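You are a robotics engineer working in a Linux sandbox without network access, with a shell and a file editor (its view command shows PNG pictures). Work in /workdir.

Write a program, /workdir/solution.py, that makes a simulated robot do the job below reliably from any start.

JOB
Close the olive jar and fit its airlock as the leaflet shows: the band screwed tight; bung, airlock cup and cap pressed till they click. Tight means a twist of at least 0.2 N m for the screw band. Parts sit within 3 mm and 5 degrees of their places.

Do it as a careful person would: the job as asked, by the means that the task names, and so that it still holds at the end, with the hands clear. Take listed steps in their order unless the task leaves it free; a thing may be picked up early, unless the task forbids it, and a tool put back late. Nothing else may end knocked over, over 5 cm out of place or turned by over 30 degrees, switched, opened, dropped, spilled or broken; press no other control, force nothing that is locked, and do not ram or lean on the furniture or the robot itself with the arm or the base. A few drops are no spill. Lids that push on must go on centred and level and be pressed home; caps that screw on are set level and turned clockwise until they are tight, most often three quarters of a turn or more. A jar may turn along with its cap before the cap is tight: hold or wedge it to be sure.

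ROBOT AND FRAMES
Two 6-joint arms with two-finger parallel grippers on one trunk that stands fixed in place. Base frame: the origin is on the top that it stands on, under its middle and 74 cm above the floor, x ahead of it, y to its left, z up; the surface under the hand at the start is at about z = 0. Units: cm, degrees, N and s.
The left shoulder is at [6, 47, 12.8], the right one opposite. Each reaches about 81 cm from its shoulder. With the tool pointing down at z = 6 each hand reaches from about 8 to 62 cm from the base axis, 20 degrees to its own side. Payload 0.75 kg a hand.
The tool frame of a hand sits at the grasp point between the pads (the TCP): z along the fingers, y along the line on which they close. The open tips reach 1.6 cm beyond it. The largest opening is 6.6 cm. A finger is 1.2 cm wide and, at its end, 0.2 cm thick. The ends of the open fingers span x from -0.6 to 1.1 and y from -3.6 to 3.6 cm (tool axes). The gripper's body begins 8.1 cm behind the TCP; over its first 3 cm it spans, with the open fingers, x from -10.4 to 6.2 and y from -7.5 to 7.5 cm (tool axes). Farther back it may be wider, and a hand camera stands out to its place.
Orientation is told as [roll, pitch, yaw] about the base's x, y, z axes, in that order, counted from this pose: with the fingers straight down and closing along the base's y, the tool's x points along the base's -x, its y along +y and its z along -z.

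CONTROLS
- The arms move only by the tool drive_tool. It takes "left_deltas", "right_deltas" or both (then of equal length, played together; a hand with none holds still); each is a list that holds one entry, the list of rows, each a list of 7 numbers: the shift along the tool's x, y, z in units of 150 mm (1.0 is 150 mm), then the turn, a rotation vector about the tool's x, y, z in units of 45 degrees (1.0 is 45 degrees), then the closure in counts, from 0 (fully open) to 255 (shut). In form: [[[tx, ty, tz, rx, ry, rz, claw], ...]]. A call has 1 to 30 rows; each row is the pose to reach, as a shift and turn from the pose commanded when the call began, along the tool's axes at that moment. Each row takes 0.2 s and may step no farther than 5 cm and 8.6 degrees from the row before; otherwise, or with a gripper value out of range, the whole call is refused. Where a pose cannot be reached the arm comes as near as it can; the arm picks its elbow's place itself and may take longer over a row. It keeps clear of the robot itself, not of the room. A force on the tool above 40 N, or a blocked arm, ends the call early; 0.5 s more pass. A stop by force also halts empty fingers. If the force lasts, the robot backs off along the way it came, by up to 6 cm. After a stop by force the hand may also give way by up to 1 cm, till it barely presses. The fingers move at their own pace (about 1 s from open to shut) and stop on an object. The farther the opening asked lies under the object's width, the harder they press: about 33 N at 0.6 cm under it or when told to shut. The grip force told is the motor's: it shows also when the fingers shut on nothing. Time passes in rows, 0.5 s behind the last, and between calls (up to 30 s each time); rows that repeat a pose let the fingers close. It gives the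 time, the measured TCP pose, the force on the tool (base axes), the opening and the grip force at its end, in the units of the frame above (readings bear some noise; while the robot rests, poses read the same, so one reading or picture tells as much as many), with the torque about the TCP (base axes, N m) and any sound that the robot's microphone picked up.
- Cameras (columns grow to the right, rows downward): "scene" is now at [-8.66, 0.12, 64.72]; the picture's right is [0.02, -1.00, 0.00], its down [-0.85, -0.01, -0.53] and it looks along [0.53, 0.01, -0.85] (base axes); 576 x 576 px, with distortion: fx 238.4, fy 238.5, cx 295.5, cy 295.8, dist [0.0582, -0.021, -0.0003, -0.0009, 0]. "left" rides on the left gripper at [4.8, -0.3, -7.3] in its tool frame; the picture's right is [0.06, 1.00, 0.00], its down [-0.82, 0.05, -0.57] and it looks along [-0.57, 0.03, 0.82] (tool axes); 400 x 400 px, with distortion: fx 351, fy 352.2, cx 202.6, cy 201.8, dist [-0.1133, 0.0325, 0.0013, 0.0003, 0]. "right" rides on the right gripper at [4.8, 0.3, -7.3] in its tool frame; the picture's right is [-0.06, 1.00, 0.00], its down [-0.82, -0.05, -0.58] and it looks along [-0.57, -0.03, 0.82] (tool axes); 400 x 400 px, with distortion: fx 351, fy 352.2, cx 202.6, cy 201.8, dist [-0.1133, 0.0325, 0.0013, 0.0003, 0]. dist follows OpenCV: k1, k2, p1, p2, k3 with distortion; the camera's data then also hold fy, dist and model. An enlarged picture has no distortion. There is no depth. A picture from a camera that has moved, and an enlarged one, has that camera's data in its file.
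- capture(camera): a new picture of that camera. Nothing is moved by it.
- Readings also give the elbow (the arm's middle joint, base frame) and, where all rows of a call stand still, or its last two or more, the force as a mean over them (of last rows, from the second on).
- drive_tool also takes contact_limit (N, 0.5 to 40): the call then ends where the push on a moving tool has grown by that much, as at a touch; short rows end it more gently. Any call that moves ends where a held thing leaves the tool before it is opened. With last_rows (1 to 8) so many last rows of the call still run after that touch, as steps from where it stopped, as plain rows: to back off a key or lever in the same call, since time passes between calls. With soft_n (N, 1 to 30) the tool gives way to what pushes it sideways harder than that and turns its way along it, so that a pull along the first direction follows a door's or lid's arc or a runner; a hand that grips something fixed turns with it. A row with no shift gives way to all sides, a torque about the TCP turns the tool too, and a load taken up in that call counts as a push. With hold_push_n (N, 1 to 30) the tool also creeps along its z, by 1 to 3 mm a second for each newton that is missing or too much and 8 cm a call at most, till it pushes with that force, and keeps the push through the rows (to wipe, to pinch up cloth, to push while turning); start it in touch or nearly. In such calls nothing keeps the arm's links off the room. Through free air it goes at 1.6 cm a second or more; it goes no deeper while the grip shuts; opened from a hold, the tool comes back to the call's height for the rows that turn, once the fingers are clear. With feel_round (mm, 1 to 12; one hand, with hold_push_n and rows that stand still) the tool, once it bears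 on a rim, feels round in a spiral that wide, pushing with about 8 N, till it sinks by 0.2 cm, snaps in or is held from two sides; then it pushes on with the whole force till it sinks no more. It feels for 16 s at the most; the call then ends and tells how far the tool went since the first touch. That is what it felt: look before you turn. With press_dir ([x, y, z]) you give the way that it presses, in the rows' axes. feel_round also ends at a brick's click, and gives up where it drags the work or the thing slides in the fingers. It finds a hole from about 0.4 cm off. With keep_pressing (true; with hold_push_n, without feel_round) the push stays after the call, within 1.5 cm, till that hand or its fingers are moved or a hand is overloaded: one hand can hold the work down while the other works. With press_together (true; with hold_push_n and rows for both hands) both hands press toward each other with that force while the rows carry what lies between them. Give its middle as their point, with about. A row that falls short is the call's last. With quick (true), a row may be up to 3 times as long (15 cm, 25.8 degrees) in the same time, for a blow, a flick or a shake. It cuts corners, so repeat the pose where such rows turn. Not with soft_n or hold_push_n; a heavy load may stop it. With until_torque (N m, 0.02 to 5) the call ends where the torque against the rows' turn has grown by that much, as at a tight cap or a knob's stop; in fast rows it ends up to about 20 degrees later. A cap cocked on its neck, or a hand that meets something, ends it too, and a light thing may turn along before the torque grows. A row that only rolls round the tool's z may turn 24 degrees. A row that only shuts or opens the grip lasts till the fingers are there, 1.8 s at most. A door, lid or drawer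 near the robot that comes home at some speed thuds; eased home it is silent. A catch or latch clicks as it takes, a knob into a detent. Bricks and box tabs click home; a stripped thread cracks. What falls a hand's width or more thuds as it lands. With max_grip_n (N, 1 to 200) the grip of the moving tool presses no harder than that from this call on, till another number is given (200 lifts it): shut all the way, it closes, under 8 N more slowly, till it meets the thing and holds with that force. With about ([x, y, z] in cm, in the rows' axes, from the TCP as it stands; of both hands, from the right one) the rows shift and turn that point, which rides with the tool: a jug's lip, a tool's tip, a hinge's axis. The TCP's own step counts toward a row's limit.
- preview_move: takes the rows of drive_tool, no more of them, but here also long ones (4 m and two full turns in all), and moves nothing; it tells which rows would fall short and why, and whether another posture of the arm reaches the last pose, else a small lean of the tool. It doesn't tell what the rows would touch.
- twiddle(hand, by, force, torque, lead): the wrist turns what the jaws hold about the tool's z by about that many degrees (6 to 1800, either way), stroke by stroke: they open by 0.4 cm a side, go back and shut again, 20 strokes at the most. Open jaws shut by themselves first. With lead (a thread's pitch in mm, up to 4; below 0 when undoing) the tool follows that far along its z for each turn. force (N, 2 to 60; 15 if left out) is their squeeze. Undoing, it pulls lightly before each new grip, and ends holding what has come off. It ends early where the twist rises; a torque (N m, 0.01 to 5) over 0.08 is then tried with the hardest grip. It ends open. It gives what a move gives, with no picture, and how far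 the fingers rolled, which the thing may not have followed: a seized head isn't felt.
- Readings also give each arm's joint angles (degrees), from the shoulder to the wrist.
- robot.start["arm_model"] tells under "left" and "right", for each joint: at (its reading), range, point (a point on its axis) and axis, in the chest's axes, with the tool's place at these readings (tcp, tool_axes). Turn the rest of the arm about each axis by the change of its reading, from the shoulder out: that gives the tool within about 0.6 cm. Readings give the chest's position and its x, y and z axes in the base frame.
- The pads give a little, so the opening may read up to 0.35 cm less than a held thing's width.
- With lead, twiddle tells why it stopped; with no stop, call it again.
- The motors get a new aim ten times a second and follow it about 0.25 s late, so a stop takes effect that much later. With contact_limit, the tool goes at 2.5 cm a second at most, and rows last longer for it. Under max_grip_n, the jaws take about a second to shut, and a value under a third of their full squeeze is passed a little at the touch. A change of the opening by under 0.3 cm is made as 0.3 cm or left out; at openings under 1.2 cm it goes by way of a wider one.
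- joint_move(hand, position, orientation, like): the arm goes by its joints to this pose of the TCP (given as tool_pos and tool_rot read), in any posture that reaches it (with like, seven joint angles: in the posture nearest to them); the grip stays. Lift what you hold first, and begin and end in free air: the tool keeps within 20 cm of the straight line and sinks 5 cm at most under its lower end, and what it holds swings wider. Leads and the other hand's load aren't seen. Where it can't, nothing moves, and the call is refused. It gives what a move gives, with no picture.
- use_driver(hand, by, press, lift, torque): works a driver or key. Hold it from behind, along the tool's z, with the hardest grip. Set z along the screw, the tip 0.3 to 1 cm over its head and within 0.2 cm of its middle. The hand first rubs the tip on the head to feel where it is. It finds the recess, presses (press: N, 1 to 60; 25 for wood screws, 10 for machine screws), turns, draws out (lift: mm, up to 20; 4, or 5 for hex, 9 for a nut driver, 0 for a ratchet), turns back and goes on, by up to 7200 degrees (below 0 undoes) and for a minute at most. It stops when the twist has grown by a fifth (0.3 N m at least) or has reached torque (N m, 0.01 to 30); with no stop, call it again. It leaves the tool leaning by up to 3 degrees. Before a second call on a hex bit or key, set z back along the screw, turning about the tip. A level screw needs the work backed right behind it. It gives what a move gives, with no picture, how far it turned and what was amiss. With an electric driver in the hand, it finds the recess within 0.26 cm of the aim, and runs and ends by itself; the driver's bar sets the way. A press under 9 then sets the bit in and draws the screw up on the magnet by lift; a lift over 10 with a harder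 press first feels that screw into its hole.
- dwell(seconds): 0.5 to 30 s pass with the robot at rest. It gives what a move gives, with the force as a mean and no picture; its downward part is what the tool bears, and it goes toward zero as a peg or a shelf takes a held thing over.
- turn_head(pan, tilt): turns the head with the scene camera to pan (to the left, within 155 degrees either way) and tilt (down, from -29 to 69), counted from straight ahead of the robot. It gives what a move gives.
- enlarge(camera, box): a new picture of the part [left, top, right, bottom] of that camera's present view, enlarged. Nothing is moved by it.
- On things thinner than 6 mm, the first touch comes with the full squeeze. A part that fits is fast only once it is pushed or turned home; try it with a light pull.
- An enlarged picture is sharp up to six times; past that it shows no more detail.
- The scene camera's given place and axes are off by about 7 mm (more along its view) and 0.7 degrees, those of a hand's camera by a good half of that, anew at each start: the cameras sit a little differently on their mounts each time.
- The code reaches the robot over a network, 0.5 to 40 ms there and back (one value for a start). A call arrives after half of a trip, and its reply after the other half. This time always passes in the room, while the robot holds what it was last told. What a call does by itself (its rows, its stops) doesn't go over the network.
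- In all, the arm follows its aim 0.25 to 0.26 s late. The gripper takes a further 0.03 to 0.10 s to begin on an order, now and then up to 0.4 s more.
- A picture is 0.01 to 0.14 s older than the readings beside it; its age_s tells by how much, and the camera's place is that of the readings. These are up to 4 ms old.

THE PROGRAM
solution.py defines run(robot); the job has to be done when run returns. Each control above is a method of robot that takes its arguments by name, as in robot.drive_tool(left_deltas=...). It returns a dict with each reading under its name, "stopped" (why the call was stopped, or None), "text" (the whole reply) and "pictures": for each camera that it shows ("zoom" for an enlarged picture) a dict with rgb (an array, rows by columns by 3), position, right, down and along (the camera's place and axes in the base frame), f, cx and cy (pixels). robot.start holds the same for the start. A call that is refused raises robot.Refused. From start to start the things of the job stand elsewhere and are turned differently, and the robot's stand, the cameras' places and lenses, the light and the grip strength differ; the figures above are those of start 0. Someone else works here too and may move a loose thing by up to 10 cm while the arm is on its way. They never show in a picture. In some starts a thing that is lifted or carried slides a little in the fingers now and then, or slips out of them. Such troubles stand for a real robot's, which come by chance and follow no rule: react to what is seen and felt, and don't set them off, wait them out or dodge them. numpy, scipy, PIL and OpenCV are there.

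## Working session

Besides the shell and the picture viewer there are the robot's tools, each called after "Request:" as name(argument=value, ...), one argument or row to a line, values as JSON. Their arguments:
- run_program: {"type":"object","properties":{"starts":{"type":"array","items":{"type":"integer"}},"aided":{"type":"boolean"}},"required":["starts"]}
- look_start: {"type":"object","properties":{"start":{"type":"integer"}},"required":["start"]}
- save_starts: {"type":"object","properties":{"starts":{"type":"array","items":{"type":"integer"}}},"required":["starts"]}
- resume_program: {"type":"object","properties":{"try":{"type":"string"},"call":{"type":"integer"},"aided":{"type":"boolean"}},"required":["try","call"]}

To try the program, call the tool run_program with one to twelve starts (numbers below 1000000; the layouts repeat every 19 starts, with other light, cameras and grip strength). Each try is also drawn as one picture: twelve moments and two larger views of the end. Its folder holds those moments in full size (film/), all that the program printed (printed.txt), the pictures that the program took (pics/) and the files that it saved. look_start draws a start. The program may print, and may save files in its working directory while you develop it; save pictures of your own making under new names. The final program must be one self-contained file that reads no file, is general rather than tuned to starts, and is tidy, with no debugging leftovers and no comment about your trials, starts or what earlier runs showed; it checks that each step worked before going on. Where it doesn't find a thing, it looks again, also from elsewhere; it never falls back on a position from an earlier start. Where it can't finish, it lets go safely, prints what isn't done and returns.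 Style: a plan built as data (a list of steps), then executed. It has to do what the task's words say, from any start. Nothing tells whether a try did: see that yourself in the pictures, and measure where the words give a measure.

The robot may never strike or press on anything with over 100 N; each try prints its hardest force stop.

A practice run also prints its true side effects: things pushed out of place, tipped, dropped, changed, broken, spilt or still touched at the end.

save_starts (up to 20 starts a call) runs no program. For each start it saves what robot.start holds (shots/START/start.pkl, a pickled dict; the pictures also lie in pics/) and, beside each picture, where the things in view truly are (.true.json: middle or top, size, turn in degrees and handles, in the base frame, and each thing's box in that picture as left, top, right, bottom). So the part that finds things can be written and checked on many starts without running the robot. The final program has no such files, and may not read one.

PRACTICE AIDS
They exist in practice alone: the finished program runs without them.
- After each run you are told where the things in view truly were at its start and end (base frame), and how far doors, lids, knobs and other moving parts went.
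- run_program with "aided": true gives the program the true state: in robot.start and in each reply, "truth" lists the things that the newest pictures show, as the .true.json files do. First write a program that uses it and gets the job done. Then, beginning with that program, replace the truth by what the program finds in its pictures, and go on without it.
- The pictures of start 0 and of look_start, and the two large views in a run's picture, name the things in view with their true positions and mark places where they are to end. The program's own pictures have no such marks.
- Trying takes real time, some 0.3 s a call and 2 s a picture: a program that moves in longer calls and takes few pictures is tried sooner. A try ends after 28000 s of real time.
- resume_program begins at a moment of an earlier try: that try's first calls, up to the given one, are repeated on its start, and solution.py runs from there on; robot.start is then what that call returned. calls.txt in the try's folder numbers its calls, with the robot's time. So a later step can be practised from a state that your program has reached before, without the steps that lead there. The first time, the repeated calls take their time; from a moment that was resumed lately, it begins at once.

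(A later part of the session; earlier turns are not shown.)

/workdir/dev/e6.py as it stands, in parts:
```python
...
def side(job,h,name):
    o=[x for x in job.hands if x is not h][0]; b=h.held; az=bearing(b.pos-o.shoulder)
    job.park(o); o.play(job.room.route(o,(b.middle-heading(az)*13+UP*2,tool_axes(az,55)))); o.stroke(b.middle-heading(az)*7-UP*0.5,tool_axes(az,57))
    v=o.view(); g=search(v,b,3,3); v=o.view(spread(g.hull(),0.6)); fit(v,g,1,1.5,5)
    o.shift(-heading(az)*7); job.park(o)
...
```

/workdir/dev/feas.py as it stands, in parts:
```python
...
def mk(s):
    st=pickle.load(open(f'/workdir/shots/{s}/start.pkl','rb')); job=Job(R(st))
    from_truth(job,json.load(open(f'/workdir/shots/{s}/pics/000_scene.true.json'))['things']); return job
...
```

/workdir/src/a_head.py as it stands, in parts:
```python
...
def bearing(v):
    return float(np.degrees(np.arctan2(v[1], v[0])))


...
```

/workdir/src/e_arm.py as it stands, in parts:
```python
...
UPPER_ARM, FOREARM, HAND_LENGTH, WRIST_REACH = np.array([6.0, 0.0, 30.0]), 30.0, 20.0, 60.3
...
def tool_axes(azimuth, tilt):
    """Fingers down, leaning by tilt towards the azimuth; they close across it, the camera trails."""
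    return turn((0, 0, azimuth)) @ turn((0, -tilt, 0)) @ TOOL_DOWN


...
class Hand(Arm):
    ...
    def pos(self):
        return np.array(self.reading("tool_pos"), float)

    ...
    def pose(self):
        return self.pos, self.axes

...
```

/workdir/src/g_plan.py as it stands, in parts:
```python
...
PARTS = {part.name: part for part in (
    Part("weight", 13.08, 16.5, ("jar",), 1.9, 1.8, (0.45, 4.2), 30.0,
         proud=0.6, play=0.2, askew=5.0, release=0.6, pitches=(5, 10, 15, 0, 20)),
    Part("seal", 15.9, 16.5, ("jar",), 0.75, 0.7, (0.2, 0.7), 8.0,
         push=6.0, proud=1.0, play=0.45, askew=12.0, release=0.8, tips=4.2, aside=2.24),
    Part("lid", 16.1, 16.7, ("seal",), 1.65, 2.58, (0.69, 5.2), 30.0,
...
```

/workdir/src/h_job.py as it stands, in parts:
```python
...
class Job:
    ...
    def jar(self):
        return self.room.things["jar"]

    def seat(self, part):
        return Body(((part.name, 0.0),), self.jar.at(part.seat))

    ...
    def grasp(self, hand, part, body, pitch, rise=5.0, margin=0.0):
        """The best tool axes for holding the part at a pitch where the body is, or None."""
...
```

```bash
cd /workdir/runs; for s in 0 6 7 10 12 14; do echo "== $s"; grep -E "TROUBLE|STOP|TEXT" 024_start$s/log.txt | cut -c1-220 | awk '{k=$0; sub(/^\[[0-9 ]*\]/,"",k); if(c[k]++<2) print}' | head -40; done
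```

```text
== 0
[92 169] TROUBLE the seal does not go home
[262 525] STOP stopped in row 30 (right hand): the torque grew by the amount asked; the commanded pose is now the measured one
[273 543] STOP stopped in row 3 (right hand): the torque grew by the amount asked; the commanded pose is now the measured one
[317 620] TROUBLE the bung does not go into its place
[322 630] STOP stopped in row 8 (right hand): the force on the tool changed by as much as was asked; the commanded pose now lies on the row's line, as far along as the tool got
[345 682] TEXT right hand out of reach, approached as far as the arm can: row 2 (row 2: the arm is stretched; short by 0.7 cm and 3.0 degrees)
[346 683] TEXT right hand out of reach, approached as far as the arm can: row 1 (row 1: the arm is stretched; short by 0.9 cm and 3.0 degrees)
[347 684] TEXT right hand out of reach, approached as far as the arm can: row 1 (row 1: the arm is stretched; short by 0.7 cm and 3.0 degrees)
[348 685] TEXT right hand out of reach, approached as far as the arm can: row 1 (row 1: the arm is stretched; short by 0.8 cm and 2.0 degrees)
[349 685] TEXT right hand out of reach, approached as far as the arm can: row 1 (row 1: the arm is stretched; short by 1.5 cm and 2.0 degrees)
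[350 686] TEXT right hand out of reach, approached as far as the arm can: row 1 (row 1: the arm is stretched; short by 1.3 cm and 1.0 degrees)
[352 688] TEXT right hand out of reach, approached as far as the arm can: row 1 (row 1: the arm is stretched; short by 0.4 cm and 2.0 degrees)
[353 688] TEXT right hand out of reach, approached as far as the arm can: row 1 (row 1: the arm is stretched; short by 0.5 cm and 2.0 degrees)
[354 689] TEXT right hand out of reach, approached as far as the arm can: row 1 (row 1: the arm is stretched; short by 0.4 cm and 1.0 degrees)
[355 690] TEXT right hand out of reach, approached as far as the arm can: row 1 (row 1: the arm is stretched; short by 0.4 cm and 1.0 degrees)
[356 691] TEXT right hand out of reach, approached as far as the arm can: row 1 (row 1: the arm is stretched; short by 0.3 cm and 1.0 degrees)
[371 714] TROUBLE the bung does not go into its place
[373 716] TEXT right hand out of reach, approached as far as the arm can: row 2 (row 2: the arm is stretched; short by 0.5 cm and 0.0 degrees)
[376 725] STOP stopped in row 7 (right hand): the force on the tool changed by as much as was asked; the commanded pose now lies on the row's line, as far along as the tool got
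[429 828] STOP stopped in row 8 (right hand): the force on the tool changed by as much as was asked; the commanded pose now lies on the row's line, as far along as the tool got
[475 921] TEXT heard: snap
[527 1011] TEXT heard: snap
== 6
[187 359] STOP stopped in row 19 (left hand): the torque grew by the amount asked; the commanded pose is now the measured one
[198 375] STOP stopped in row 3 (left hand): the torque grew by the amount asked; the commanded pose is now the measured one
[243 463] TROUBLE the bung does not go into its place
[248 473] STOP stopped in row 8 (left hand): the force on the tool changed by as much as was asked; the commanded pose now lies on the row's line, as far along as the tool got
[279 540] TROUBLE the bung does not go into its place
[321 630] STOP stopped in row 8 (left hand): the force on the tool changed by as much as was asked; the commanded pose now lies on the row's line, as far along as the tool got
[372 738] STOP stopped in row 6 (left hand): the force on the tool changed by as much as was asked; the commanded pose now lies on the row's line, as far along as the tool got
[453 913] TEXT heard: snap
[476 966] TROUBLE the cup is not where it was expected
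[482 983] STOP stopped in row 8 (right hand): the force on the tool changed by as much as was asked; the commanded pose now lies on the row's line, as far along as the tool got
[492 1012] TROUBLE the cup is not where it was expected
[573 1207] TEXT heard: snap
[601 1253] TROUBLE the float does not lie in its place
== 7
[85 161] TROUBLE the lid is not where it was expected
[107 226] STOP stopped in row 8 (left hand): the force on the tool changed by as much as was asked; the commanded pose now lies on the row's line, as far along as the tool got
[170 340] TEXT left hand out of reach, approached as far as the arm can: row 2 (row 2: the arm is stretched; short by 0.5 cm and 1.0 degrees)
[171 341] TEXT left hand out of reach, approached as far as the arm can: row 1 (row 1: the arm is stretched; short by 1.2 cm and 1.0 degrees)
[172 342] TEXT left hand out of reach, approached as far as the arm can: row 1 (row 1: the arm is stretched; short by 1.4 cm and 1.0 degrees)
[173 343] TEXT left hand out of reach, approached as far as the arm can: row 3 (row 3: the arm is stretched; short by 0.7 cm and 1.0 degrees)
[174 344] TEXT left hand out of reach, approached as far as the arm can: row 4 (row 4: the arm is stretched; short by 0.7 cm and 1.0 degrees)
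[175 345] TEXT left hand out of reach, approached as far as the arm can: row 1 (row 1: the arm is stretched; short by 0.5 cm and 0.0 degrees)
[176 346] TEXT left hand out of reach, approached as far as the arm can: row 1 (row 1: the arm is stretched; short by 0.6 cm and 0.0 degrees)
[180 352] TEXT left hand out of reach, approached as far as the arm can: row 2 (row 2: the arm is stretched; short by 1.0 cm and 1.0 degrees)
[184 357] TEXT left hand out of reach, approached as far as the arm can: row 2 (row 2: the arm is stretched; short by 1.5 cm and 1.0 degrees)
[186 360] TEXT left hand out of reach, approached as far as the arm can: row 1 (row 1: the arm is stretched; short by 1.8 cm and 1.0 degrees)
[187 361] TEXT left hand out of reach, approached as far as the arm can: row 2 (row 2: the arm is stretched; short by 1.0 cm and 1.0 degrees)
[188 362] TEXT left hand out of reach, approached as far as the arm can: row 2 (row 2: the arm is stretched; short by 0.7 cm and 0.0 degrees)
[195 374] TEXT left hand out of reach, approached as far as the arm can: row 2 (row 2: the arm is stretched; short by 1.2 cm and 1.0 degrees)
[197 376] TROUBLE the left arm is at the end of its reach
[200 379] TEXT left hand out of reach, approached as far as the arm can: row 1 (row 1: the arm is stretched; short by 0.8 cm and 0.0 degrees)
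[302 617] STOP stopped in row 30 (left hand): the torque grew by the amount asked; the commanded pose is now the measured one
[313 635] STOP stopped in row 3 (left hand): the torque grew by the amount asked; the commanded pose is now the measured one
[328 673] TEXT right hand out of reach, approached as far as the arm can: row 2 (row 2: the arm is stretched; short by 0.6 cm and 1.0 degrees)
[329 674] TEXT right hand out of reach, approached as far as the arm can: row 1 (row 1: the arm is stretched; short by 1.3 cm and 3.0 degrees)
[330 675] TEXT right hand out of reach, approached as far as the arm can: row 1 (row 1: the arm is stretched; short by 0.9 cm and 2.0 degrees)
[331 676] TEXT right hand out of reach, approached as far as the arm can: row 1 (row 1: the arm is stretched; short by 0.7 cm and 2.0 degrees)
[332 677] TEXT right hand out of reach, approached as far as the arm can: row 1 (row 1: the arm is stretched; short by 0.5 cm and 1.0 degrees)
[333 678] TEXT right hand out of reach, approached as far as the arm can: row 1 (row 1: the arm is stretched; short by 0.6 cm and 1.0 degrees)
[335 683] TEXT right hand out of reach, approached as far as the arm can: row 1 (row 1: the arm is stretched; short by 1.3 cm and 3.0 degrees)
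[336 684] TEXT right hand out of reach, approached as far as the arm can: row 1 (row 1: the arm is stretched; short by 1.0 cm and 4.0 degrees)
[337 684] TEXT right hand out of reach, approached as far as the arm can: row 1 (row 1: the arm is stretched; short by 1.1 cm and 4.0 degrees)
[338 685] TEXT right hand out of reach, approached as far as the arm can: row 1 (row 1: the arm is stretched; short by 1.0 cm and 4.0 degrees)
[340 686] TEXT right hand out of reach, approached as far as the arm can: row 1 (row 1: the arm is stretched; short by 1.1 cm and 4.0 degrees)
[342 692] TEXT right hand out of reach, approached as far as the arm can: row 1 (row 1: the arm is stretched; short by 0.9 cm and 3.0 degrees)
[343 692] TEXT right hand out of reach, approached as far as the arm can: row 1 (row 1: the arm is stretched; short by 0.5 cm and 2.0 degrees)
[344 693] TEXT right hand out of reach, approached as far as the arm can: row 1 (row 1: the arm is stretched; short by 0.9 cm and 2.0 degrees)
[346 695] TEXT right hand out of reach, approached as far as the arm can: row 1 (row 1: the arm is stretched; short by 0.5 cm and 2.0 degrees)
[347 696] TEXT right hand out of reach, approached as far as the arm can: row 1 (row 1: the arm is stretched; short by 0.7 cm and 1.0 degrees)
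[349 700] TEXT right hand out of reach, approached as far as the arm can: row 1 (row 1: the arm is stretched; short by 0.5 cm and 1.0 degrees)
[350 702] TEXT right hand out of reach, approached as far as the arm can: row 5 (row 5: the arm is stretched; short by 0.8 cm and 1.0 degrees)
[351 703] TEXT right hand out of reach, approached as far as the arm can: row 1 (row 1: the arm is stretched; short by 0.8 cm and 1.0 degrees)
[352 704] TEXT right hand out of reach, approached as far as the arm can: row 1 (row 1: the arm is stretched; short by 0.9 cm and 1.0 degrees)
[353 705] TEXT right hand out of reach, approached as far as the arm can: row 1 (row 1: the arm is stretched; short by 0.8 cm and 1.0 degrees)
== 10
[202 381] STOP stopped in row 15 (right hand): the torque grew by the amount asked; the commanded pose is now the measured one
[213 397] STOP stopped in row 4 (right hand): the torque grew by the amount asked; the commanded pose is now the measured one
[254 465] TEXT heard: snap
[261 481] TEXT right hand out of reach, approached as far as the arm can: row 1 (row 1: the arm would meet the robot's body; short by 0.4 cm and 0.0 degrees)
[263 482] TEXT right hand out of reach, approached as far as the arm can: row 1 (row 1: the arm would meet the robot's body; short by 2.4 cm and 2.0 degrees)
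[265 483] TEXT right hand out of reach, approached as far as the arm can: row 1 (row 1: the arm would meet the robot's body; short by 2.3 cm and 2.0 degrees)
[267 484] TEXT right hand out of reach, approached as far as the arm can: row 1 (row 1: the arm would meet the robot's body; short by 2.3 cm and 2.0 degrees)
[270 486] TEXT right hand out of reach, approached as far as the arm can: row 1 (row 1: the arm would meet the robot's body; short by 0.5 cm and 0.0 degrees)
[276 501] TROUBLE the cup is not where it was expected
[278 504] TROUBLE there is no free way for the right arm
[280 508] TROUBLE there is no free way for the right arm
[292 528] TEXT right hand out of reach, approached as far as the arm can: row 2 (row 2: the arm is stretched; short by 0.6 cm and 0.0 degrees)
[294 531] TEXT right hand out of reach, approached as far as the arm can: row 1 (row 1: the arm is stretched; short by 1.6 cm and 0.0 degrees)
[296 533] TEXT right hand out of reach, approached as far as the arm can: row 1 (row 1: the arm is stretched; short by 1.3 cm and 0.0 degrees)
[298 536] TEXT right hand out of reach, approached as far as the arm can: row 1 (row 1: the arm is stretched; short by 1.6 cm and 0.0 degrees)
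[300 540] TEXT right hand out of reach, approached as far as the arm can: row 1 (row 1: the arm is stretched; short by 1.4 cm and 0.0 degrees)
[302 542] TEXT right hand out of reach, approached as far as the arm can: row 1 (row 1: the arm is stretched; short by 1.5 cm and 0.0 degrees)
[304 545] TEXT right hand out of reach, approached as far as the arm can: row 1 (row 1: the arm is stretched; short by 1.3 cm and 0.0 degrees)
[315 562] TEXT right hand out of reach, approached as far as the arm can: row 1 (row 1: the arm is stretched; short by 0.3 cm and 0.0 degrees)
[326 577] TEXT right hand out of reach, approached as far as the arm can: row 1 (row 1: the arm is stretched; short by 1.4 cm and 0.0 degrees)
[328 580] TEXT right hand out of reach, approached as far as the arm can: row 1 (row 1: the arm is stretched; short by 1.5 cm and 0.0 degrees)
== 12
[94 174] TROUBLE the band is not where it was expected
[168 298] TROUBLE the band does not go into its place
[174 313] STOP stopped in row 8 (left hand): the force on the tool changed by as much as was asked; the commanded pose now lies on the row's line, as far along as the tool got
[238 418] TROUBLE the band does not go into its place
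[243 427] STOP stopped in row 6 (left hand): the force on the tool changed by as much as was asked; the commanded pose now lies on the row's line, as far along as the tool got
[323 563] STOP stopped in row 6 (left hand): the force on the tool changed by as much as was asked; the commanded pose now lies on the row's line, as far along as the tool got
[461 795] TROUBLE the band does not lie in its place
[565 1000] STOP stopped in row 14 (right hand): the torque grew by the amount asked; the commanded pose is now the measured one
[576 1016] STOP stopped in row 3 (right hand): the torque grew by the amount asked; the commanded pose is now the measured one
[591 1047] TEXT left hand out of reach, approached as far as the arm can: row 4 (row 4: the arm is stretched; short by 1.4 cm and 6.0 degrees)
[592 1048] TEXT left hand out of reach, approached as far as the arm can: row 1 (row 1: the arm is stretched; short by 1.1 cm and 4.0 degrees)
[593 1049] TEXT left hand out of reach, approached as far as the arm can: row 1 (row 1: the arm is stretched; short by 1.0 cm and 3.0 degrees)
[594 1050] TEXT left hand out of reach, approached as far as the arm can: row 1 (row 1: the arm is stretched; short by 1.0 cm and 3.0 degrees)
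[595 1050] TEXT left hand out of reach, approached as far as the arm can: row 1 (row 1: the arm is stretched; short by 1.9 cm and 6.0 degrees)
[596 1051] TEXT left hand out of reach, approached as far as the arm can: row 1 (row 1: the arm is stretched; short by 1.8 cm and 6.0 degrees)
[599 1056] TEXT left hand out of reach, approached as far as the arm can: row 1 (row 1: the arm is stretched; short by 1.2 cm and 1.0 degrees)
[601 1059] TEXT left hand out of reach, approached as far as the arm can: row 2 (row 2: the arm is stretched; short by 1.9 cm and 2.0 degrees)
[602 1060] TEXT left hand out of reach, approached as far as the arm can: row 2 (row 2: the arm is stretched; short by 1.0 cm and 1.0 degrees)
[625 1097] TEXT heard: snap
[667 1172] TEXT heard: snap
== 14
[103 188] STOP stopped in row 5 (left hand): the held thing left the tool; the commanded pose is now the measured one
[103 188] TROUBLE the left hand has lost what it held
[155 275] TROUBLE the seal does not go home
[198 354] STOP stopped in row 12 (left hand): the force on the tool passed its limit at 40 N (the readings are from after the stop); the commanded pose is now the measured one
[198 354] TEXT stops so far: 1, the hardest at 40 N
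[198 354] TROUBLE the left arm stopped in row 12 (left hand): the force on the tool passed its limit at 40 N (the readings are from after the stop); the commanded pose is now the measured one
[199 355] TEXT stops so far: 1, the hardest at 40 N
[264 468] TROUBLE the seal does not go home
[360 638] STOP stopped in row 11 (left hand): the force on the tool passed its limit at 40 N (the readings are from after the stop); the commanded pose is now the measured one
[360 638] TEXT stops so far: 2, the hardest at 40 N
[360 638] TROUBLE the left arm stopped in row 11 (left hand): the force on the tool passed its limit at 40 N (the readings are from after the stop); the commanded pose is now the measured one
[361 639] TEXT stops so far: 2, the hardest at 40 N
[597 1061] STOP stopped in row 14 (left hand): the torque grew by the amount asked; the commanded pose is now the measured one
[611 1083] STOP stopped in row 3 (left hand): the torque grew by the amount asked; the commanded pose is now the measured one
[645 1151] TROUBLE the bung does not go into its place
[647 1153] TEXT right hand out of reach, approached as far as the arm can: row 3 (row 3: the arm is stretched; short by 0.5 cm and 0.0 degrees) | stops so far: 2, the hardest at 40 N
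[650 1162] STOP stopped in row 8 (right hand): the force on the tool changed by as much as was asked; the commanded pose now lies on the row's line, as far along as the tool got
[696 1248] TEXT heard: snap | stops so far: 2, the hardest at 40 N
[740 1358] TROUBLE the cup is not where it was expected
[750 1383] TROUBLE the cup is not where it was expected
```

```bash
cd /workdir/runs; grep -E "GAUGE|TEXT|STOP|FELT|TRUE|bear|SQUASH" 027_start6/log.txt | cut -c1-260 | head -120
```

```text
[4 385]    TRUE weight [-0.1  0.1 14.4] tilt 0; lid [-0.1  0.1 17.2] tilt 0; band [ 0.   0.  16.2] tilt 0 yaw -154.0; JAR [23.6, 3.3, 8.3, -112.0, 0]
[23 428]    TRUE bung [-4.4  0.5 28.3] tilt 1
[23 428] SQUASH [0.8  1.   1.11]
[26 438]    TRUE bung [-0.3  1.  21.6] tilt 5
[29 449]    TRUE bung [-0.5  0.5 20.4] tilt 3
[31 454]    TRUE bung [-0.2  0.1 20.2] tilt 0
[31 454] SQUASH [1. 1. 1.]
[32 458] bear 0.41 0.0 went [-0.08 -0.02 -0.47] F [1.3, -1.7, 3.5]
[33 475] STOP stopped in row 2 (left hand): it sank and bears again, or is held from two sides; the commanded pose is now the measured one
[33 475] TEXT the left tool went since the first touch: [0.34, -0.44, -0.75]
[33 475] FELT p [24.26  3.19 20.43] F [-1.3, 2.3, -0.5] [0.87, -0.26, 9.58] M [-0.25, -0.12, -0.03] w 2.48 32.8
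[34 475]    TRUE bung [ 0.  -0.2 19.1] tilt 17
[34 475] GAUGE bung held [-0.1   0.2   0.74] slant 17.5 sup 1.00 w 2.48
[38 485]    TRUE bung [ 0.  -0.1 21.3] tilt 1
[40 490]    TRUE bung [-0.2  0.  20.1] tilt 2
[40 490] SQUASH [1. 1. 1.]
[41 494] bear 0.34 0.0 went [-0.04  0.01 -0.41] F [-0.5, -0.3, 3.2]
[42 511] TEXT the left tool went since the first touch: [0.05, -0.21, -0.05]
[42 511] FELT p [24.    3.54 20.79] F [-2.4, 3.6, 14.0] [-0.62, -0.06, 9.02] M [0.37, 0.24, -0.07] w 2.48 32.8
[43 511]    TRUE bung [-0.2 -0.2 19.6] tilt 0
[43 511] GAUGE bung held [-0.11 -0.24  1.21] slant 1.7 sup 0.97 w 2.48
[47 520]    TRUE bung [-0.1  0.  21.3] tilt 2
[51 529]    TRUE bung [ 0.   0.1 20. ] tilt 1
[51 529] SQUASH [1. 1. 1.]
[52 532] bear 0.26 0.0 went [-0.03  0.02 -0.28] F [1.1, -1.3, 3.8]
[53 542] STOP stopped in row 2 (left hand): it sank and bears again, or is held from two sides; the commanded pose is now the measured one
[53 542] TEXT the left tool went since the first touch: [-0.09, -0.18, -1.12]
[53 542] FELT p [24.1   3.76 19.65] F [-0.3, 4.3, 2.3] [0.04, 0.21, 8.28] M [-0.17, 0.0, 0.03] w 2.48 33.4
[54 542]    TRUE lid [-0.1  0.  17.2] tilt 0; bung [-0.1  0.  18.5] tilt 1
[54 542] GAUGE bung held [-0.06  0.04  0.1 ] slant 1.5 sup 1.00 w 2.48
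[58 550]    TRUE bung [-0.1  0.  21.2] tilt 2
[61 557]    TRUE band [ 0.   0.  16.2] tilt 0 yaw -154.0; bung [-0.1  0.3 20.1] tilt 1
[61 557] SQUASH [1. 1. 1.]
[62 560] bear 0.33 0.0 went [ 0.    0.05 -0.44] F [0.2, -0.3, 4.3]
[63 569] STOP stopped in row 2 (left hand): it sank and bears again, or is held from two sides; the commanded pose is now the measured one
[63 569] TEXT the left tool went since the first touch: [0.11, -0.43, -1.12]
[63 569] FELT p [24.15  3.67 19.6 ] F [-1.2, 4.9, 3.1] [-0.27, 0.95, 8.45] M [-0.16, -0.07, 0.02] w 2.48 32.9
[64 569]    TRUE lid [-0.1  0.1 17.2] tilt 0; bung [-0.1  0.  18.5] tilt 3; JAR [23.6, 3.2, 8.3, -112.0, 0]
[64 569] GAUGE bung held [-0.09  0.07  0.11] slant 3.1 sup 1.00 w 2.48
[68 577]    TRUE bung [-0.3 -0.1 21.2] tilt 1; JAR [23.6, 3.3, 8.3, -112.0, 0]
[71 583]    TRUE bung [-0.3  0.  20.1] tilt 1
[71 583] SQUASH [1. 1. 1.]
[72 586] bear 0.39 0.0 went [-0.1  -0.01 -0.43] F [1.1, -1.2, 4.0]
[73 603] TEXT the left tool went since the first touch: [0.3, 0.25, -0.05]
[73 603] FELT p [24.18  4.04 20.55] F [0.3, -0.7, 9.8] [-0.44, 0.83, 8.76] M [0.07, -0.01, -0.03] w 2.48 33.0
[74 603]    TRUE bung [-0.1  0.2 19.6] tilt 0
[74 603] GAUGE bung held [-0.03  0.24  1.19] slant 0.9 sup 0.97 w 2.48
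[78 611]    TRUE bung [-0.2  0.1 21.1] tilt 1
[81 618]    TRUE bung [-0.1  0.2 20. ] tilt 1
[81 618] SQUASH [1. 1. 1.]
[82 621] bear 0.27 0.0 went [-0.01  0.02 -0.29] F [0.1, -1.6, 3.2]
[83 628] STOP stopped in row 2 (left hand): it sank and bears again, or is held from two sides; the commanded pose is now the measured one
[83 628] TEXT the left tool went since the first touch: [0.04, -0.42, -1.07]
[83 628] FELT p [24.2   3.64 19.48] F [0.3, 5.0, 2.7] [0.44, -0.3, 7.89] M [-0.06, 0.02, 0.03] w 2.48 32.7
[84 628]    TRUE lid [ 0.  -0.1 17.3] tilt 1; band [ 0.  -0.1 16.3] tilt 1 yaw -154.0; bung [ 0.  -0.2 18.6] tilt 1; JAR [23.6, 3.2, 8.3, -112.0, 1]
[84 628] GAUGE bung held [-0.06  0.02  0.1 ] slant 0.6 sup 0.99 w 2.48
```

```bash
cd /workdir/runs; for s in 0 6 7 10 12 14; do echo "== $s"; grep -E "GAUGE (seal|lid)|TRUE.*(seal|lid)|bear|\] (put|press|align)" 024_start$s/log.txt | awk '/put band/{exit} /put seal/{p=1} p' | sed -e 's/weight[^;]*; *//' | awk '/GAUGE|bear|press|put/{if(prev!="")print prev; prev=""; print; next} /TRUE/{prev=$0}' | cut -c1-150 | head -48; done
```

```text
== 0
[32 68] put seal
[49 104]    TRUE seal [ 0.1  0.  17.4] tilt 1
[50 107] bear 1.24 6.0 went [ 0.03 -0.01 -0.84] F [6.5, -8.0, 16.0]
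[51 107]    TRUE seal [ 0.1 -0.1 16.7] tilt 4
[51 107] GAUGE seal held [ 0.11 -0.09  0.36] slant 2.6 sup 0.98 w 0.64
[56 113]    TRUE seal [ 0.1  0.  16.6] tilt 4
[56 113] GAUGE seal free [0.11 0.04 0.51] slant 2.9 sup 0.98 w 1.44
[56 113] press seal
[58 116] GAUGE seal free [0.09 0.   0.47] slant 2.9 sup 0.98 w 1.44
[62 123] bear 1.40 12.0 went [-0.08 -0.05 -1.31] F [10.0, -15.5, 22.7]
[66 127]    TRUE seal [ 0.1  0.  16.4] tilt 3
[66 127] GAUGE seal free [0.12 0.12 0.32] slant 1.9 sup 0.98 w 4.24
[70 135] bear 2.06 16.0 went [ 0.    0.02 -1.81] F [4.5, -6.0, 19.7]
[74 140]    TRUE seal [ 0.1  0.  16.4] tilt 1
[74 140] GAUGE seal free [0.08 0.13 0.28] slant 0.5 sup 0.97 w 4.24
[79 150] bear 1.78 20.0 went [-0.03  0.04 -1.48] F [10.3, -15.1, 27.3]
[83 155]    TRUE seal [ 0.   0.  16.3] tilt 1
[83 155] GAUGE seal free [0.05 0.18 0.26] slant 0.6 sup 0.99 w 4.24
[88 164] bear 1.64 20.0 went [-0.03  0.03 -1.31] F [5.1, -5.7, 24.4]
[92 169]    TRUE seal [ 0.   0.1 16.3] tilt 1
[92 169] GAUGE seal free [0.08 0.19 0.26] slant 0.6 sup 0.98 w 4.24
[100 177] press seal
[106 206] GAUGE seal free [-0.01 -0.01  0.03] slant 0.4 sup 0.97 w 2.26
[106 206] put lid
[125 239]    TRUE lid [ 0.   0.1 18.4] tilt 0
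[126 241] bear 1.12 4.0 went [-0.05 -0.02 -1.17] F [-4.1, 7.6, 0.7]
[127 241]    TRUE seal [ 0.   0.1 16.3] tilt 0; lid [ 0.   0.1 17.2] tilt 0
[127 241] GAUGE lid held [-0.04 -0.   -0.07] slant 0.4 sup 0.63 w 2.43
[132 250] GAUGE lid free [-0.02  0.01 -0.07] slant 0.2 sup 0.88 w 3.42
[132 250] press lid
[134 253] GAUGE lid free [-0.04  0.02 -0.07] slant 0.2 sup 0.88 w 3.42
== 6
[32 69] put seal
[52 102]    TRUE seal [ 0.   0.1 17.7] tilt 0
[53 105] bear 1.47 6.0 went [ 0.07 -0.08 -1.41] F [1.6, -4.2, 12.4]
[54 105]    TRUE seal [ 0.1  0.1 16.6] tilt 6
[54 105] GAUGE seal held [ 0.02 -0.07  0.28] slant 5.8 sup 0.92 w 0.65
[59 111] GAUGE seal free [ 0.02 -0.26  0.69] slant 5.4 sup 0.95 w 1.44
[59 111] press seal
[61 114] GAUGE seal free [ 0.02 -0.25  0.69] slant 5.4 sup 0.97 w 1.44
[67 126] bear 1.35 12.0 went [-0.08 -0.02 -1.32] F [1.1, -3.2, 19.6]
[71 130]    TRUE seal [ 0.   0.1 16.3] tilt 0
[71 130] GAUGE seal free [0.   0.06 0.1 ] slant 0.5 sup 0.95 w 4.14
[71 130] put lid
[87 157]    TRUE lid [ 0.   0.1 18.1] tilt 1
[88 160] bear 0.83 4.0 went [-0.06 -0.03 -0.96] F [0.9, 1.0, 7.3]
[89 160]    TRUE lid [ 0.   0.1 17.2] tilt 0
[89 160] GAUGE lid held [-0.11  0.15 -0.07] slant 8.0 sup 0.84 w 2.45
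[94 170] GAUGE lid free [-0.09  0.05 -0.06] slant 0.7 sup 0.86 w 3.46
[94 170] press lid
[96 173] GAUGE lid free [-0.09  0.05 -0.09] slant 0.8 sup 0.86 w 3.46
== 7
[38 83] put seal
[55 111]    TRUE seal [ 0.   0.1 17.2] tilt 0
[56 114] bear 0.86 6.0 went [-0.03 -0.06 -0.49] F [-3.1, 5.6, 6.1]
[57 114]    TRUE seal [ 0.   0.  16.7] tilt 2
[57 114] GAUGE seal held [ 0.05 -0.07  0.42] slant 1.1 sup 0.97 w 0.6
[62 120] GAUGE seal free [ 0.05 -0.06  0.39] slant 0.9 sup 0.97 w 1.4
[62 120] press seal
[64 123] GAUGE seal free [ 0.05 -0.06  0.4 ] slant 1.0 sup 0.97 w 1.4
[77 148] bear 1.32 12.0 went [-0.02  0.02 -1.39] F [8.3, -6.9, 16.3]
[81 152]    TRUE seal [-0.1  0.1 16.4] tilt 2
[81 152] GAUGE seal free [ 0.11 -0.04  0.14] slant 2.0 sup 0.95 w 4.2
[81 152] put lid
[93 169] put lid
[129 266]    TRUE lid [-0.2  0.3 18.4] tilt 2
[130 269] bear 1.07 4.0 went [ 0.03 -0.07 -1.17] F [2.5, -1.6, 8.8]
[131 269]    TRUE lid [-0.2  0.2 17.3] tilt 2
[131 269] GAUGE lid held [-0.02 -0.01 -0.1 ] slant 0.5 sup 0.69 w 2.44
[136 278] GAUGE lid free [-0.04  0.04 -0.13] slant 0.2 sup 0.94 w 3.44
[136 278] press lid
[138 281] GAUGE lid free [-0.02  0.03 -0.1 ] slant 0.2 sup 0.90 w 3.44
== 10
[38 79] put seal
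[65 128]    TRUE seal [ 0.   0.  17.5] tilt 1
[66 130] bear 1.35 6.0 went [-0.04 -0.01 -1.43] F [1.7, 5.5, 9.9]
[67 130]    TRUE seal [-0.1  0.  16.6] tilt 6
[67 130] GAUGE seal held [0.14 0.15 0.83] slant 5.4 sup 0.91 w 0.84
[72 137] GAUGE seal free [0.16 0.18 0.61] slant 5.0 sup 0.94 w 1.62
[72 137] press seal
[74 139] GAUGE seal free [0.16 0.18 0.6 ] slant 4.9 sup 0.94 w 1.62
[78 146] bear 1.26 12.0 went [ 0.07 -0.02 -1.2 ] F [3.2, 6.4, 19.3]
[82 151]    TRUE seal [-0.1  0.  16.3] tilt 0
[82 151] GAUGE seal free [-0.14 -0.14  0.23] slant 0.8 sup 0.96 w 4.23
[82 151] put lid
[97 175]    TRUE lid [-0.1 -0.1 18.4] tilt 0
[98 177] bear 1.10 4.0 went [ 0.12  0.12 -0.91] F [3.6, 7.1, 15.7]
[99 177]    TRUE lid [-0.1  0.  17.5] tilt 8
[99 177] GAUGE lid held [-0.03 -0.05  0.26] slant 7.6 sup 0.90 w 2.43
[104 183]    TRUE seal [-0.1 -0.1 16.3] tilt 0; lid [-0.1 -0.1 17.2] tilt 0
[104 183] GAUGE lid free [ 0.02  0.04 -0.08] slant 0.2 sup 0.90 w 3.42
[104 183] press lid
[106 186] GAUGE lid free [ 0.03  0.06 -0.11] slant 0.2 sup 0.92 w 3.42
== 12
[30 64] put seal
[47 92]    TRUE seal [ 0.   0.1 17.3] tilt 0
[48 95] bear 1.06 6.0 went [ 0.02 -0.08 -0.74] F [1.4, -6.5, 14.1]
[49 95]    TRUE seal [ 0.   0.  16.7] tilt 3
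[49 95] GAUGE seal held [-0.04 -0.06  0.44] slant 2.6 sup 0.93 w 0.65
[54 101]    TRUE seal [ 0.  -0.1 16.7] tilt 3
[54 101] GAUGE seal free [-0.03 -0.08  0.43] slant 2.5 sup 0.95 w 1.44
[54 101] press seal
[56 104] GAUGE seal free [-0.05 -0.15  0.28] slant 2.6 sup 0.96 w 1.44
[60 111] bear 1.49 12.0 went [-0.03 -0.05 -1.57] F [2.7, -14.4, 20.9]
[64 115]    TRUE seal [ 0.  -0.1 16.4] tilt 3
[64 115] GAUGE seal free [ 0.03 -0.15  0.2 ] slant 2.8 sup 0.94 w 4.26
[64 115] put lid
[80 149]    TRUE lid [-0.1 -0.1 18.5] tilt 3
[81 152] bear 1.08 4.0 went [-0.03  0.   -1.2 ] F [-0.3, -0.8, 8.0]
[82 152]    TRUE lid [-0.2 -0.1 17.3] tilt 3
[82 152] GAUGE lid held [-0.05  0.04 -0.12] slant 0.4 sup 0.92 w 2.39
[87 158]    TRUE lid [-0.1 -0.1 17.3] tilt 3
[87 158] GAUGE lid free [-0.12  0.12 -0.11] slant 0.1 sup 0.92 w 3.38
[87 158] press lid
[89 160] GAUGE lid free [-0.13  0.14 -0.11] slant 0.1 sup 0.92 w 3.38
== 14
[76 138] put seal
[108 195]    TRUE seal [-0.1 -0.1 16.7] tilt 8
[111 195] put seal
[116 218] GAUGE seal free [-0.11 -0.13  0.25] slant 7.2 sup 0.96 w 1.29
[116 218] press seal
[118 221] GAUGE seal free [-0.12 -0.11  0.02] slant 7.1 sup 0.99 w 1.29
[122 228] bear 1.99 12.0 went [-0.07 -0.12 -1.61] F [1.9, -4.0, 23.6]
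[126 232] GAUGE seal free [-0.15 -0.12  0.02] slant 7.2 sup 0.97 w 4.2
[132 243] bear 1.59 16.0 went [-0.08  0.03 -1.19] F [6.3, -11.5, 29.2]
[136 247] GAUGE seal free [-0.15 -0.12  0.06] slant 7.3 sup 0.97 w 4.2
[141 256] bear 1.65 20.0 went [-0.04  0.02 -1.26] F [5.8, -8.1, 26.9]
[145 260] GAUGE seal free [-0.15 -0.09  0.03] slant 7.2 sup 0.98 w 4.2
[151 271] bear 1.66 20.0 went [-0.09 -0.07 -1.28] F [8.2, -13.8, 34.4]
[155 275] GAUGE seal free [-0.15 -0.1   0.04] slant 7.2 sup 0.98 w 4.2
[163 283] press seal
[168 307] GAUGE seal free [-0.13 -0.01  0.14] slant 7.3 sup 0.96 w 4.79
[174 318] bear 1.50 12.0 went [-0.05  0.02 -1.09] F [3.8, -6.7, 28.3]
[178 322] GAUGE seal free [-0.15  0.03  0.18] slant 7.3 sup 0.96 w 4.2
[189 341] bear 1.79 16.0 went [-0.08  0.   -1.36] F [5.1, -8.3, 28.8]
[193 345] GAUGE seal free [-0.16 -0.01  0.17] slant 7.3 sup 0.96 w 4.2
[206 361] press seal
[211 384] GAUGE seal free [-0.14 -0.    0.16] slant 7.4 sup 0.97 w 4.79
[226 411] bear 1.78 12.0 went [ 0.02 -0.07 -1.42] F [3.0, -5.0, 22.2]
[230 415] GAUGE seal free [-0.14  0.02  0.17] slant 7.3 sup 0.97 w 4.2
[239 431] bear 1.55 16.0 went [ 0.01 -0.07 -1.12] F [8.1, -11.4, 29.3]
[243 436] GAUGE seal free [-0.12  0.03  0.16] slant 7.2 sup 0.96 w 4.2
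[249 446] bear 1.77 20.0 went [-0.02  0.13 -1.37] F [7.9, -12.7, 36.7]
[253 451] GAUGE seal free [-0.17  0.01  0.18] slant 7.3 sup 0.97 w 4.2
[260 463] bear 1.62 20.0 went [-0.05  0.07 -1.27] F [10.4, -17.7, 34.5]
[264 468]    TRUE seal [-0.1  0.  16.7] tilt 8
[264 468] GAUGE seal free [-0.12  0.04  0.19] slant 7.2 sup 0.97 w 4.2
[272 475] press seal
[278 500] GAUGE seal free [-0.13 -0.01  0.16] slant 7.3 sup 0.98 w 4.79
[283 509] bear 1.65 12.0 went [-0.08 -0.03 -1.23] F [3.6, -7.5, 26.7]
[287 514] GAUGE seal free [-0.16 -0.02  0.15] slant 7.2 sup 0.97 w 4.2
[291 520] bear 1.67 16.0 went [-0.06  0.   -1.28] F [6.4, -5.7, 27.9]
[295 524] GAUGE seal free [-0.15 -0.02  0.16] slant 7.3 sup 0.98 w 4.2
[300 533] bear 1.68 20.0 went [-0.04  0.07 -1.27] F [8.1, -10.7, 34.6]
[304 538] GAUGE seal free [-0.14 -0.04  0.15] slant 7.3 sup 0.97 w 4.2
[310 548] bear 1.74 20.0 went [ 0.05 -0.05 -1.36] F [7.4, -11.3, 32.5]
[314 553] GAUGE seal free [-0.12 -0.15  0.24] slant 7.3 sup 0.98 w 4.2
[322 560] press seal
[327 585] GAUGE seal free [-0.13 -0.03  0.16] slant 7.3 sup 0.98 w 4.79
[338 604] bear 1.85 12.0 went [-0.05 -0.02 -1.45] F [5.9, -11.9, 25.6]
[342 608] GAUGE seal free [-0.15 -0.02  0.14] slant 7.3 sup 0.96 w 4.2
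[349 621] bear 1.57 16.0 went [ 0.02 -0.17 -1.13] F [6.1, -8.2, 28.7]
[353 625] GAUGE seal free [-0.15 -0.04  0.12] slant 7.2 sup 0.97 w 4.2
[368 645] press seal
```

```bash
cd /workdir/runs; grep -E "TROUBLE|STOP|TEXT|\] (put|take|align|approach|set_down|clear_up|way_to|come_over)" 024_start7/log.txt | awk -F'[][ ]' '$2>=313' | cut -c1-200 | awk '{k=$0; sub(/^\[[0-9 ]*\]/,"",k); sub(/row.*/,"",k); if(k!=l) print; l=k}' | head -60; cat ../dev/feas.py; sed -n '395,402p' 024_start7/calls.txt | cut -c1-300
```

```text
[313 635] STOP stopped in row 3 (left hand): the torque grew by the amount asked; the commanded pose is now the measured one
[316 638] put bung
[316 638] take right bung
[325 658] approach right bung
[327 668] align right bung
[328 673] TEXT right hand out of reach, approached as far as the arm can: row 2 (row 2: the arm is stretched; short by 0.6 cm and 1.0 degrees)
[368 738] STOP stopped in row 9 (right hand): the arm was blocked; the commanded pose is now the measured one
[368 738] TEXT stops so far: 1
[368 738] TROUBLE the right arm stopped in row 9 (right hand): the arm was blocked; the commanded pose is now the measured one
[368 738] clear_up
[369 739] TEXT stops so far: 1
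[370 740] TEXT right hand out of reach, approached as far as the arm can: row 1 (row 1: the arm is stretched; short by 0.8 cm and 0.0 degrees) | stops so far: 1
[370 740] set_down right bung
[371 745] TEXT stops so far: 1
[372 748] STOP stopped in row 11 (right hand): the arm was blocked; the commanded pose is now the measured one
[372 748] TEXT stops so far: 2
[372 748] TROUBLE the right arm stopped in row 11 (right hand): the arm was blocked; the commanded pose is now the measured one
[372 748] clear_up
[373 749] TEXT stops so far: 2
[374 750] TEXT right hand out of reach, approached as far as the arm can: row 1 (row 1: the arm is stretched; short by 0.7 cm and 0.0 degrees) | stops so far: 2
[374 750] set_down right bung
[375 752] TEXT stops so far: 2
[376 756] STOP stopped in row 11 (right hand): the arm was blocked; the commanded pose is now the measured one
[376 756] TEXT stops so far: 3
[376 756] TROUBLE the right arm stopped in row 11 (right hand): the arm was blocked; the commanded pose is now the measured one
[376 756] clear_up
[377 756] TEXT stops so far: 3
[378 757] TEXT right hand out of reach, approached as far as the arm can: row 1 (row 1: the arm is stretched; short by 0.6 cm and 0.0 degrees) | stops so far: 3
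[378 757] set_down right bung
[379 760] TEXT stops so far: 3
[380 763] STOP stopped in row 10 (right hand): the arm was blocked; the commanded pose is now the measured one
[380 763] TEXT stops so far: 4
[380 763] TROUBLE the right arm stopped in row 10 (right hand): the arm was blocked; the commanded pose is now the measured one
[380 763] clear_up
[381 764] TEXT stops so far: 4
[382 764] TEXT right hand out of reach, approached as far as the arm can: row 1 (row 1: the arm is stretched; short by 0.6 cm and 0.0 degrees) | stops so far: 4
[382 764] set_down right bung
[383 767] TEXT stops so far: 4
[384 770] STOP stopped in row 10 (right hand): the arm was blocked; the commanded pose is now the measured one
[384 770] TEXT stops so far: 5
[384 770] TROUBLE the right arm stopped in row 10 (right hand): the arm was blocked; the commanded pose is now the measured one
[384 770] clear_up
[385 771] TEXT stops so far: 5
[386 772] TEXT right hand out of reach, approached as far as the arm can: row 1 (row 1: the arm is stretched; short by 0.6 cm and 0.0 degrees) | stops so far: 5
[386 772] set_down right bung
[387 774] TEXT stops so far: 5
[388 778] STOP stopped in row 10 (right hand): the arm was blocked; the commanded pose is now the measured one
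[388 778] TEXT stops so far: 6
[388 778] TROUBLE the right arm stopped in row 10 (right hand): the arm was blocked; the commanded pose is now the measured one
[388 778] clear_up
[389 778] TEXT stops so far: 6
[390 779] TEXT right hand out of reach, approached as far as the arm can: row 1 (row 1: the arm is stretched; short by 0.7 cm and 0.0 degrees) | stops so far: 6
[390 779] set_down right bung
[391 782] TEXT stops so far: 6
[392 785] STOP stopped in row 10 (right hand): the arm was blocked; the commanded pose is now the measured one
[392 785] TEXT stops so far: 7
[392 785] TROUBLE the right arm stopped in row 10 (right hand): the arm was blocked; the commanded pose is now the measured one
[392 785] clear_up
[393 786] TEXT stops so far: 7
[394 786] TEXT right hand out of reach, approached as far as the arm can: row 1 (row 1: the arm is stretched; short by 0.7 cm and 0.0 degrees) | stops so far: 7
from env import *
import multiprocessing as mp
exec(open('/workdir/dev/dbg.py').read().split('def from_truth')[1].split('def resumed')[0].join(['def from_truth','']))
class R:
    def __init__(s,st): s.start=st
def mk(s):
    st=pickle.load(open(f'/workdir/shots/{s}/start.pkl','rb')); job=Job(R(st))
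    from_truth(job,json.load(open(f'/workdir/shots/{s}/pics/000_scene.true.json'))['things']); return job
def one(s):
    job=mk(s); 
    try: h,ax=job.way_to_screw(PARTS['band']); o=f"{h.side} tilt {angle(-UP,ax[:,2]):.0f}"
    except Trouble as e: o=str(e)
    return f"{s} jar {job.room.things['jar'].pos[:2]} screw {o}"
if __name__=='__main__':
    with mp.Pool(2) as p:
        for r in p.imap(one,range(19)): print(r)
395 789.0 s drive_tool
396 792.1 s drive_tool
397 792.8 s drive_tool
398 793.8 s drive_tool
399 794.8 s drive_tool
400 795.6 s drive_tool
401 796.3 s drive_tool
402 797.2 s drive_tool
```

```bash
cd /workdir/dev; cat > t22.py <<'E'
from feas import *
def spare(h,pose):
    axes=pose[1]; return WRIST_REACH-np.linalg.norm(pose[0]-HAND_LENGTH*axes[:,2]-h.shoulder)
for s in range(19):
    job=mk(s); o=f"{s:2d} jar {job.jar.pos[:2]} "
    for n in ('weight','seal','band','bung','cup','float','cap'):
        p=PARTS[n]; b=job.room.things[n]; seat=job.seat(p); o+=f"| {n[:3]} "
        for h in job.hands:
            sp=[spare(h,p.pose(seat,tool_axes(bearing(seat.pos-h.shoulder),t),p.entry-p.seat+2)) for t in (p.pitches[0],max(p.pitches))]
            can=any(job.grasp(h,p,b,t) is not None for t in p.pitches)
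            o+=f"{h.side[0].upper() if can else h.side[0]}{sp[0]:.0f}/{sp[1]:.0f} "
    print(o,flush=True)
E
OMP_NUM_THREADS=1 python3 t22.py
```

```text
 0 jar [35.8 -1.9] | wei L-2/3 R1/6 | sea L2/7 r5/10 | ban L-2/5 r1/8 | bun l1/6 R3/9 | cup l14/15 R17/18 | flo L-4/2 R-1/4 | cap l-2/3 R0/6 
 1 jar [28.   5.3] | wei L7/12 r-2/4 | sea L11/16 R2/8 | ban L7/14 r-1/6 | bun L9/14 R1/6 | cup l22/24 R14/16 | flo l4/9 R-3/2 | cap l6/11 R-2/3 
 2 jar [28.8 -4.4] | wei L-1/4 R6/11 | sea L3/8 r10/15 | ban L-1/6 r6/13 | bun l1/7 R8/13 | cup l15/16 r21/23 | flo l-3/2 R3/8 | cap l-2/4 R5/10 
 3 jar [30.   2.2] | wei L4/9 r0/5 | sea L8/13 r4/10 | ban L4/11 r0/8 | bun l6/11 R3/8 | cup l19/21 r16/18 | flo L1/7 R-2/4 | cap l3/8 R-0/5 
 4 jar [24.5 10.4] | wei L12/17 r-5/1 | sea L16/21 r-1/5 | ban L12/19 r-5/3 | bun L14/19 R-2/3 | cup l27/29 R11/13 | flo l9/14 R-6/-1 | cap l10/15 R-5/0 
 5 jar [16.9  6.6] | wei L11/16 r0/5 | sea L15/20 r4/10 | ban L11/18 r0/8 | bun L13/19 R3/8 | cup L26/28 R16/18 | flo L8/13 R-2/4 | cap l10/15 R-0/5 
 6 jar [23.5  3.2] | wei L7/12 r1/7 | sea L11/16 r5/11 | ban L7/14 r2/9 | bun L9/14 r4/9 | cup l22/24 R17/19 | flo l4/9 R-0/5 | cap L6/11 R1/6 
 7 jar [40.8  3.8] | wei L-1/5 r-6/-1 | sea L3/9 r-2/4 | ban L-0/7 r-6/2 | bun l2/8 R-3/2 | cup l15/17 R10/12 | flo l-2/3 R-7/-2 | cap L-1/4 R-6/-1 
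 8 jar [27.6 -8. ] | wei L-4/2 R9/14 | sea L0/6 r13/18 | ban L-3/4 r9/16 | bun l-1/4 R11/16 | cup l12/14 r24/26 | flo l-5/0 R6/11 | cap l-4/2 R8/13 
 9 jar [30.5 10.1] | wei L9/14 r-6/-1 | sea L13/18 r-2/3 | ban L9/16 r-6/1 | bun L11/17 r-4/2 | cup l24/26 r10/11 | flo l6/11 R-8/-2 | cap l8/13 R-6/-1 
10 jar [19.6 -4.5] | wei L1/7 R9/14 | sea l5/11 R13/18 | ban L2/9 r9/16 | bun l4/9 R11/16 | cup l17/19 r24/26 | flo l-1/5 R6/11 | cap l1/6 R8/13 
11 jar [27.9 -6.1] | wei l-2/3 R7/12 | sea L2/7 r11/17 | ban L-2/5 R8/15 | bun l0/6 R10/15 | cup l14/15 r23/25 | flo l-4/2 R5/10 | cap l-3/3 R6/11 
12 jar [17.8 -7.1] | wei L-0/5 r11/16 | sea L4/9 r15/21 | ban L-0/7 r12/18 | bun L2/8 r13/19 | cup l15/17 R26/28 | flo l-2/3 R8/13 | cap L-1/5 R10/15 
13 jar [41.7  5.1] | wei L-0/5 R-7/-2 | sea L4/9 r-3/2 | ban L0/7 r-7/0 | bun l2/8 R-5/1 | cup l16/17 r9/10 | flo l-2/3 R-9/-3 | cap l-1/5 R-7/-2 
14 jar [21.8  5.1] | wei L9/14 r0/6 | sea L13/18 r4/10 | ban L9/16 r1/8 | bun L11/16 R3/8 | cup l24/26 r16/18 | flo l6/11 R-1/4 | cap L7/13 R-0/5 
15 jar [30.4 -3. ] | wei L-1/5 R4/9 | sea L3/9 r8/13 | ban L-0/7 r4/11 | bun L2/7 r6/12 | cup l15/17 R20/21 | flo L-2/3 R2/7 | cap L-1/4 R3/8 
16 jar [25.4  5.2] | wei L8/13 R-1/5 | sea L12/17 r3/9 | ban L8/15 r-0/7 | bun L10/15 r2/7 | cup l23/25 r15/17 | flo l5/10 R-2/3 | cap l6/12 R-1/4 
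17 jar [20.8 10. ] | wei L13/18 r-4/2 | sea L17/22 r0/6 | ban L13/20 r-3/4 | bun L15/20 R-1/5 | cup l28/29 R12/14 | flo L9/14 R-5/0 | cap L11/16 R-4/2 
18 jar [23.5  8.9] | wei L11/16 R-3/2 | sea L15/20 r1/6 | ban L11/18 r-3/4 | bun l13/18 R-1/5 | cup L26/28 r13/14 | flo l8/13 R-5/1 | cap l10/15 R-3/2 
```

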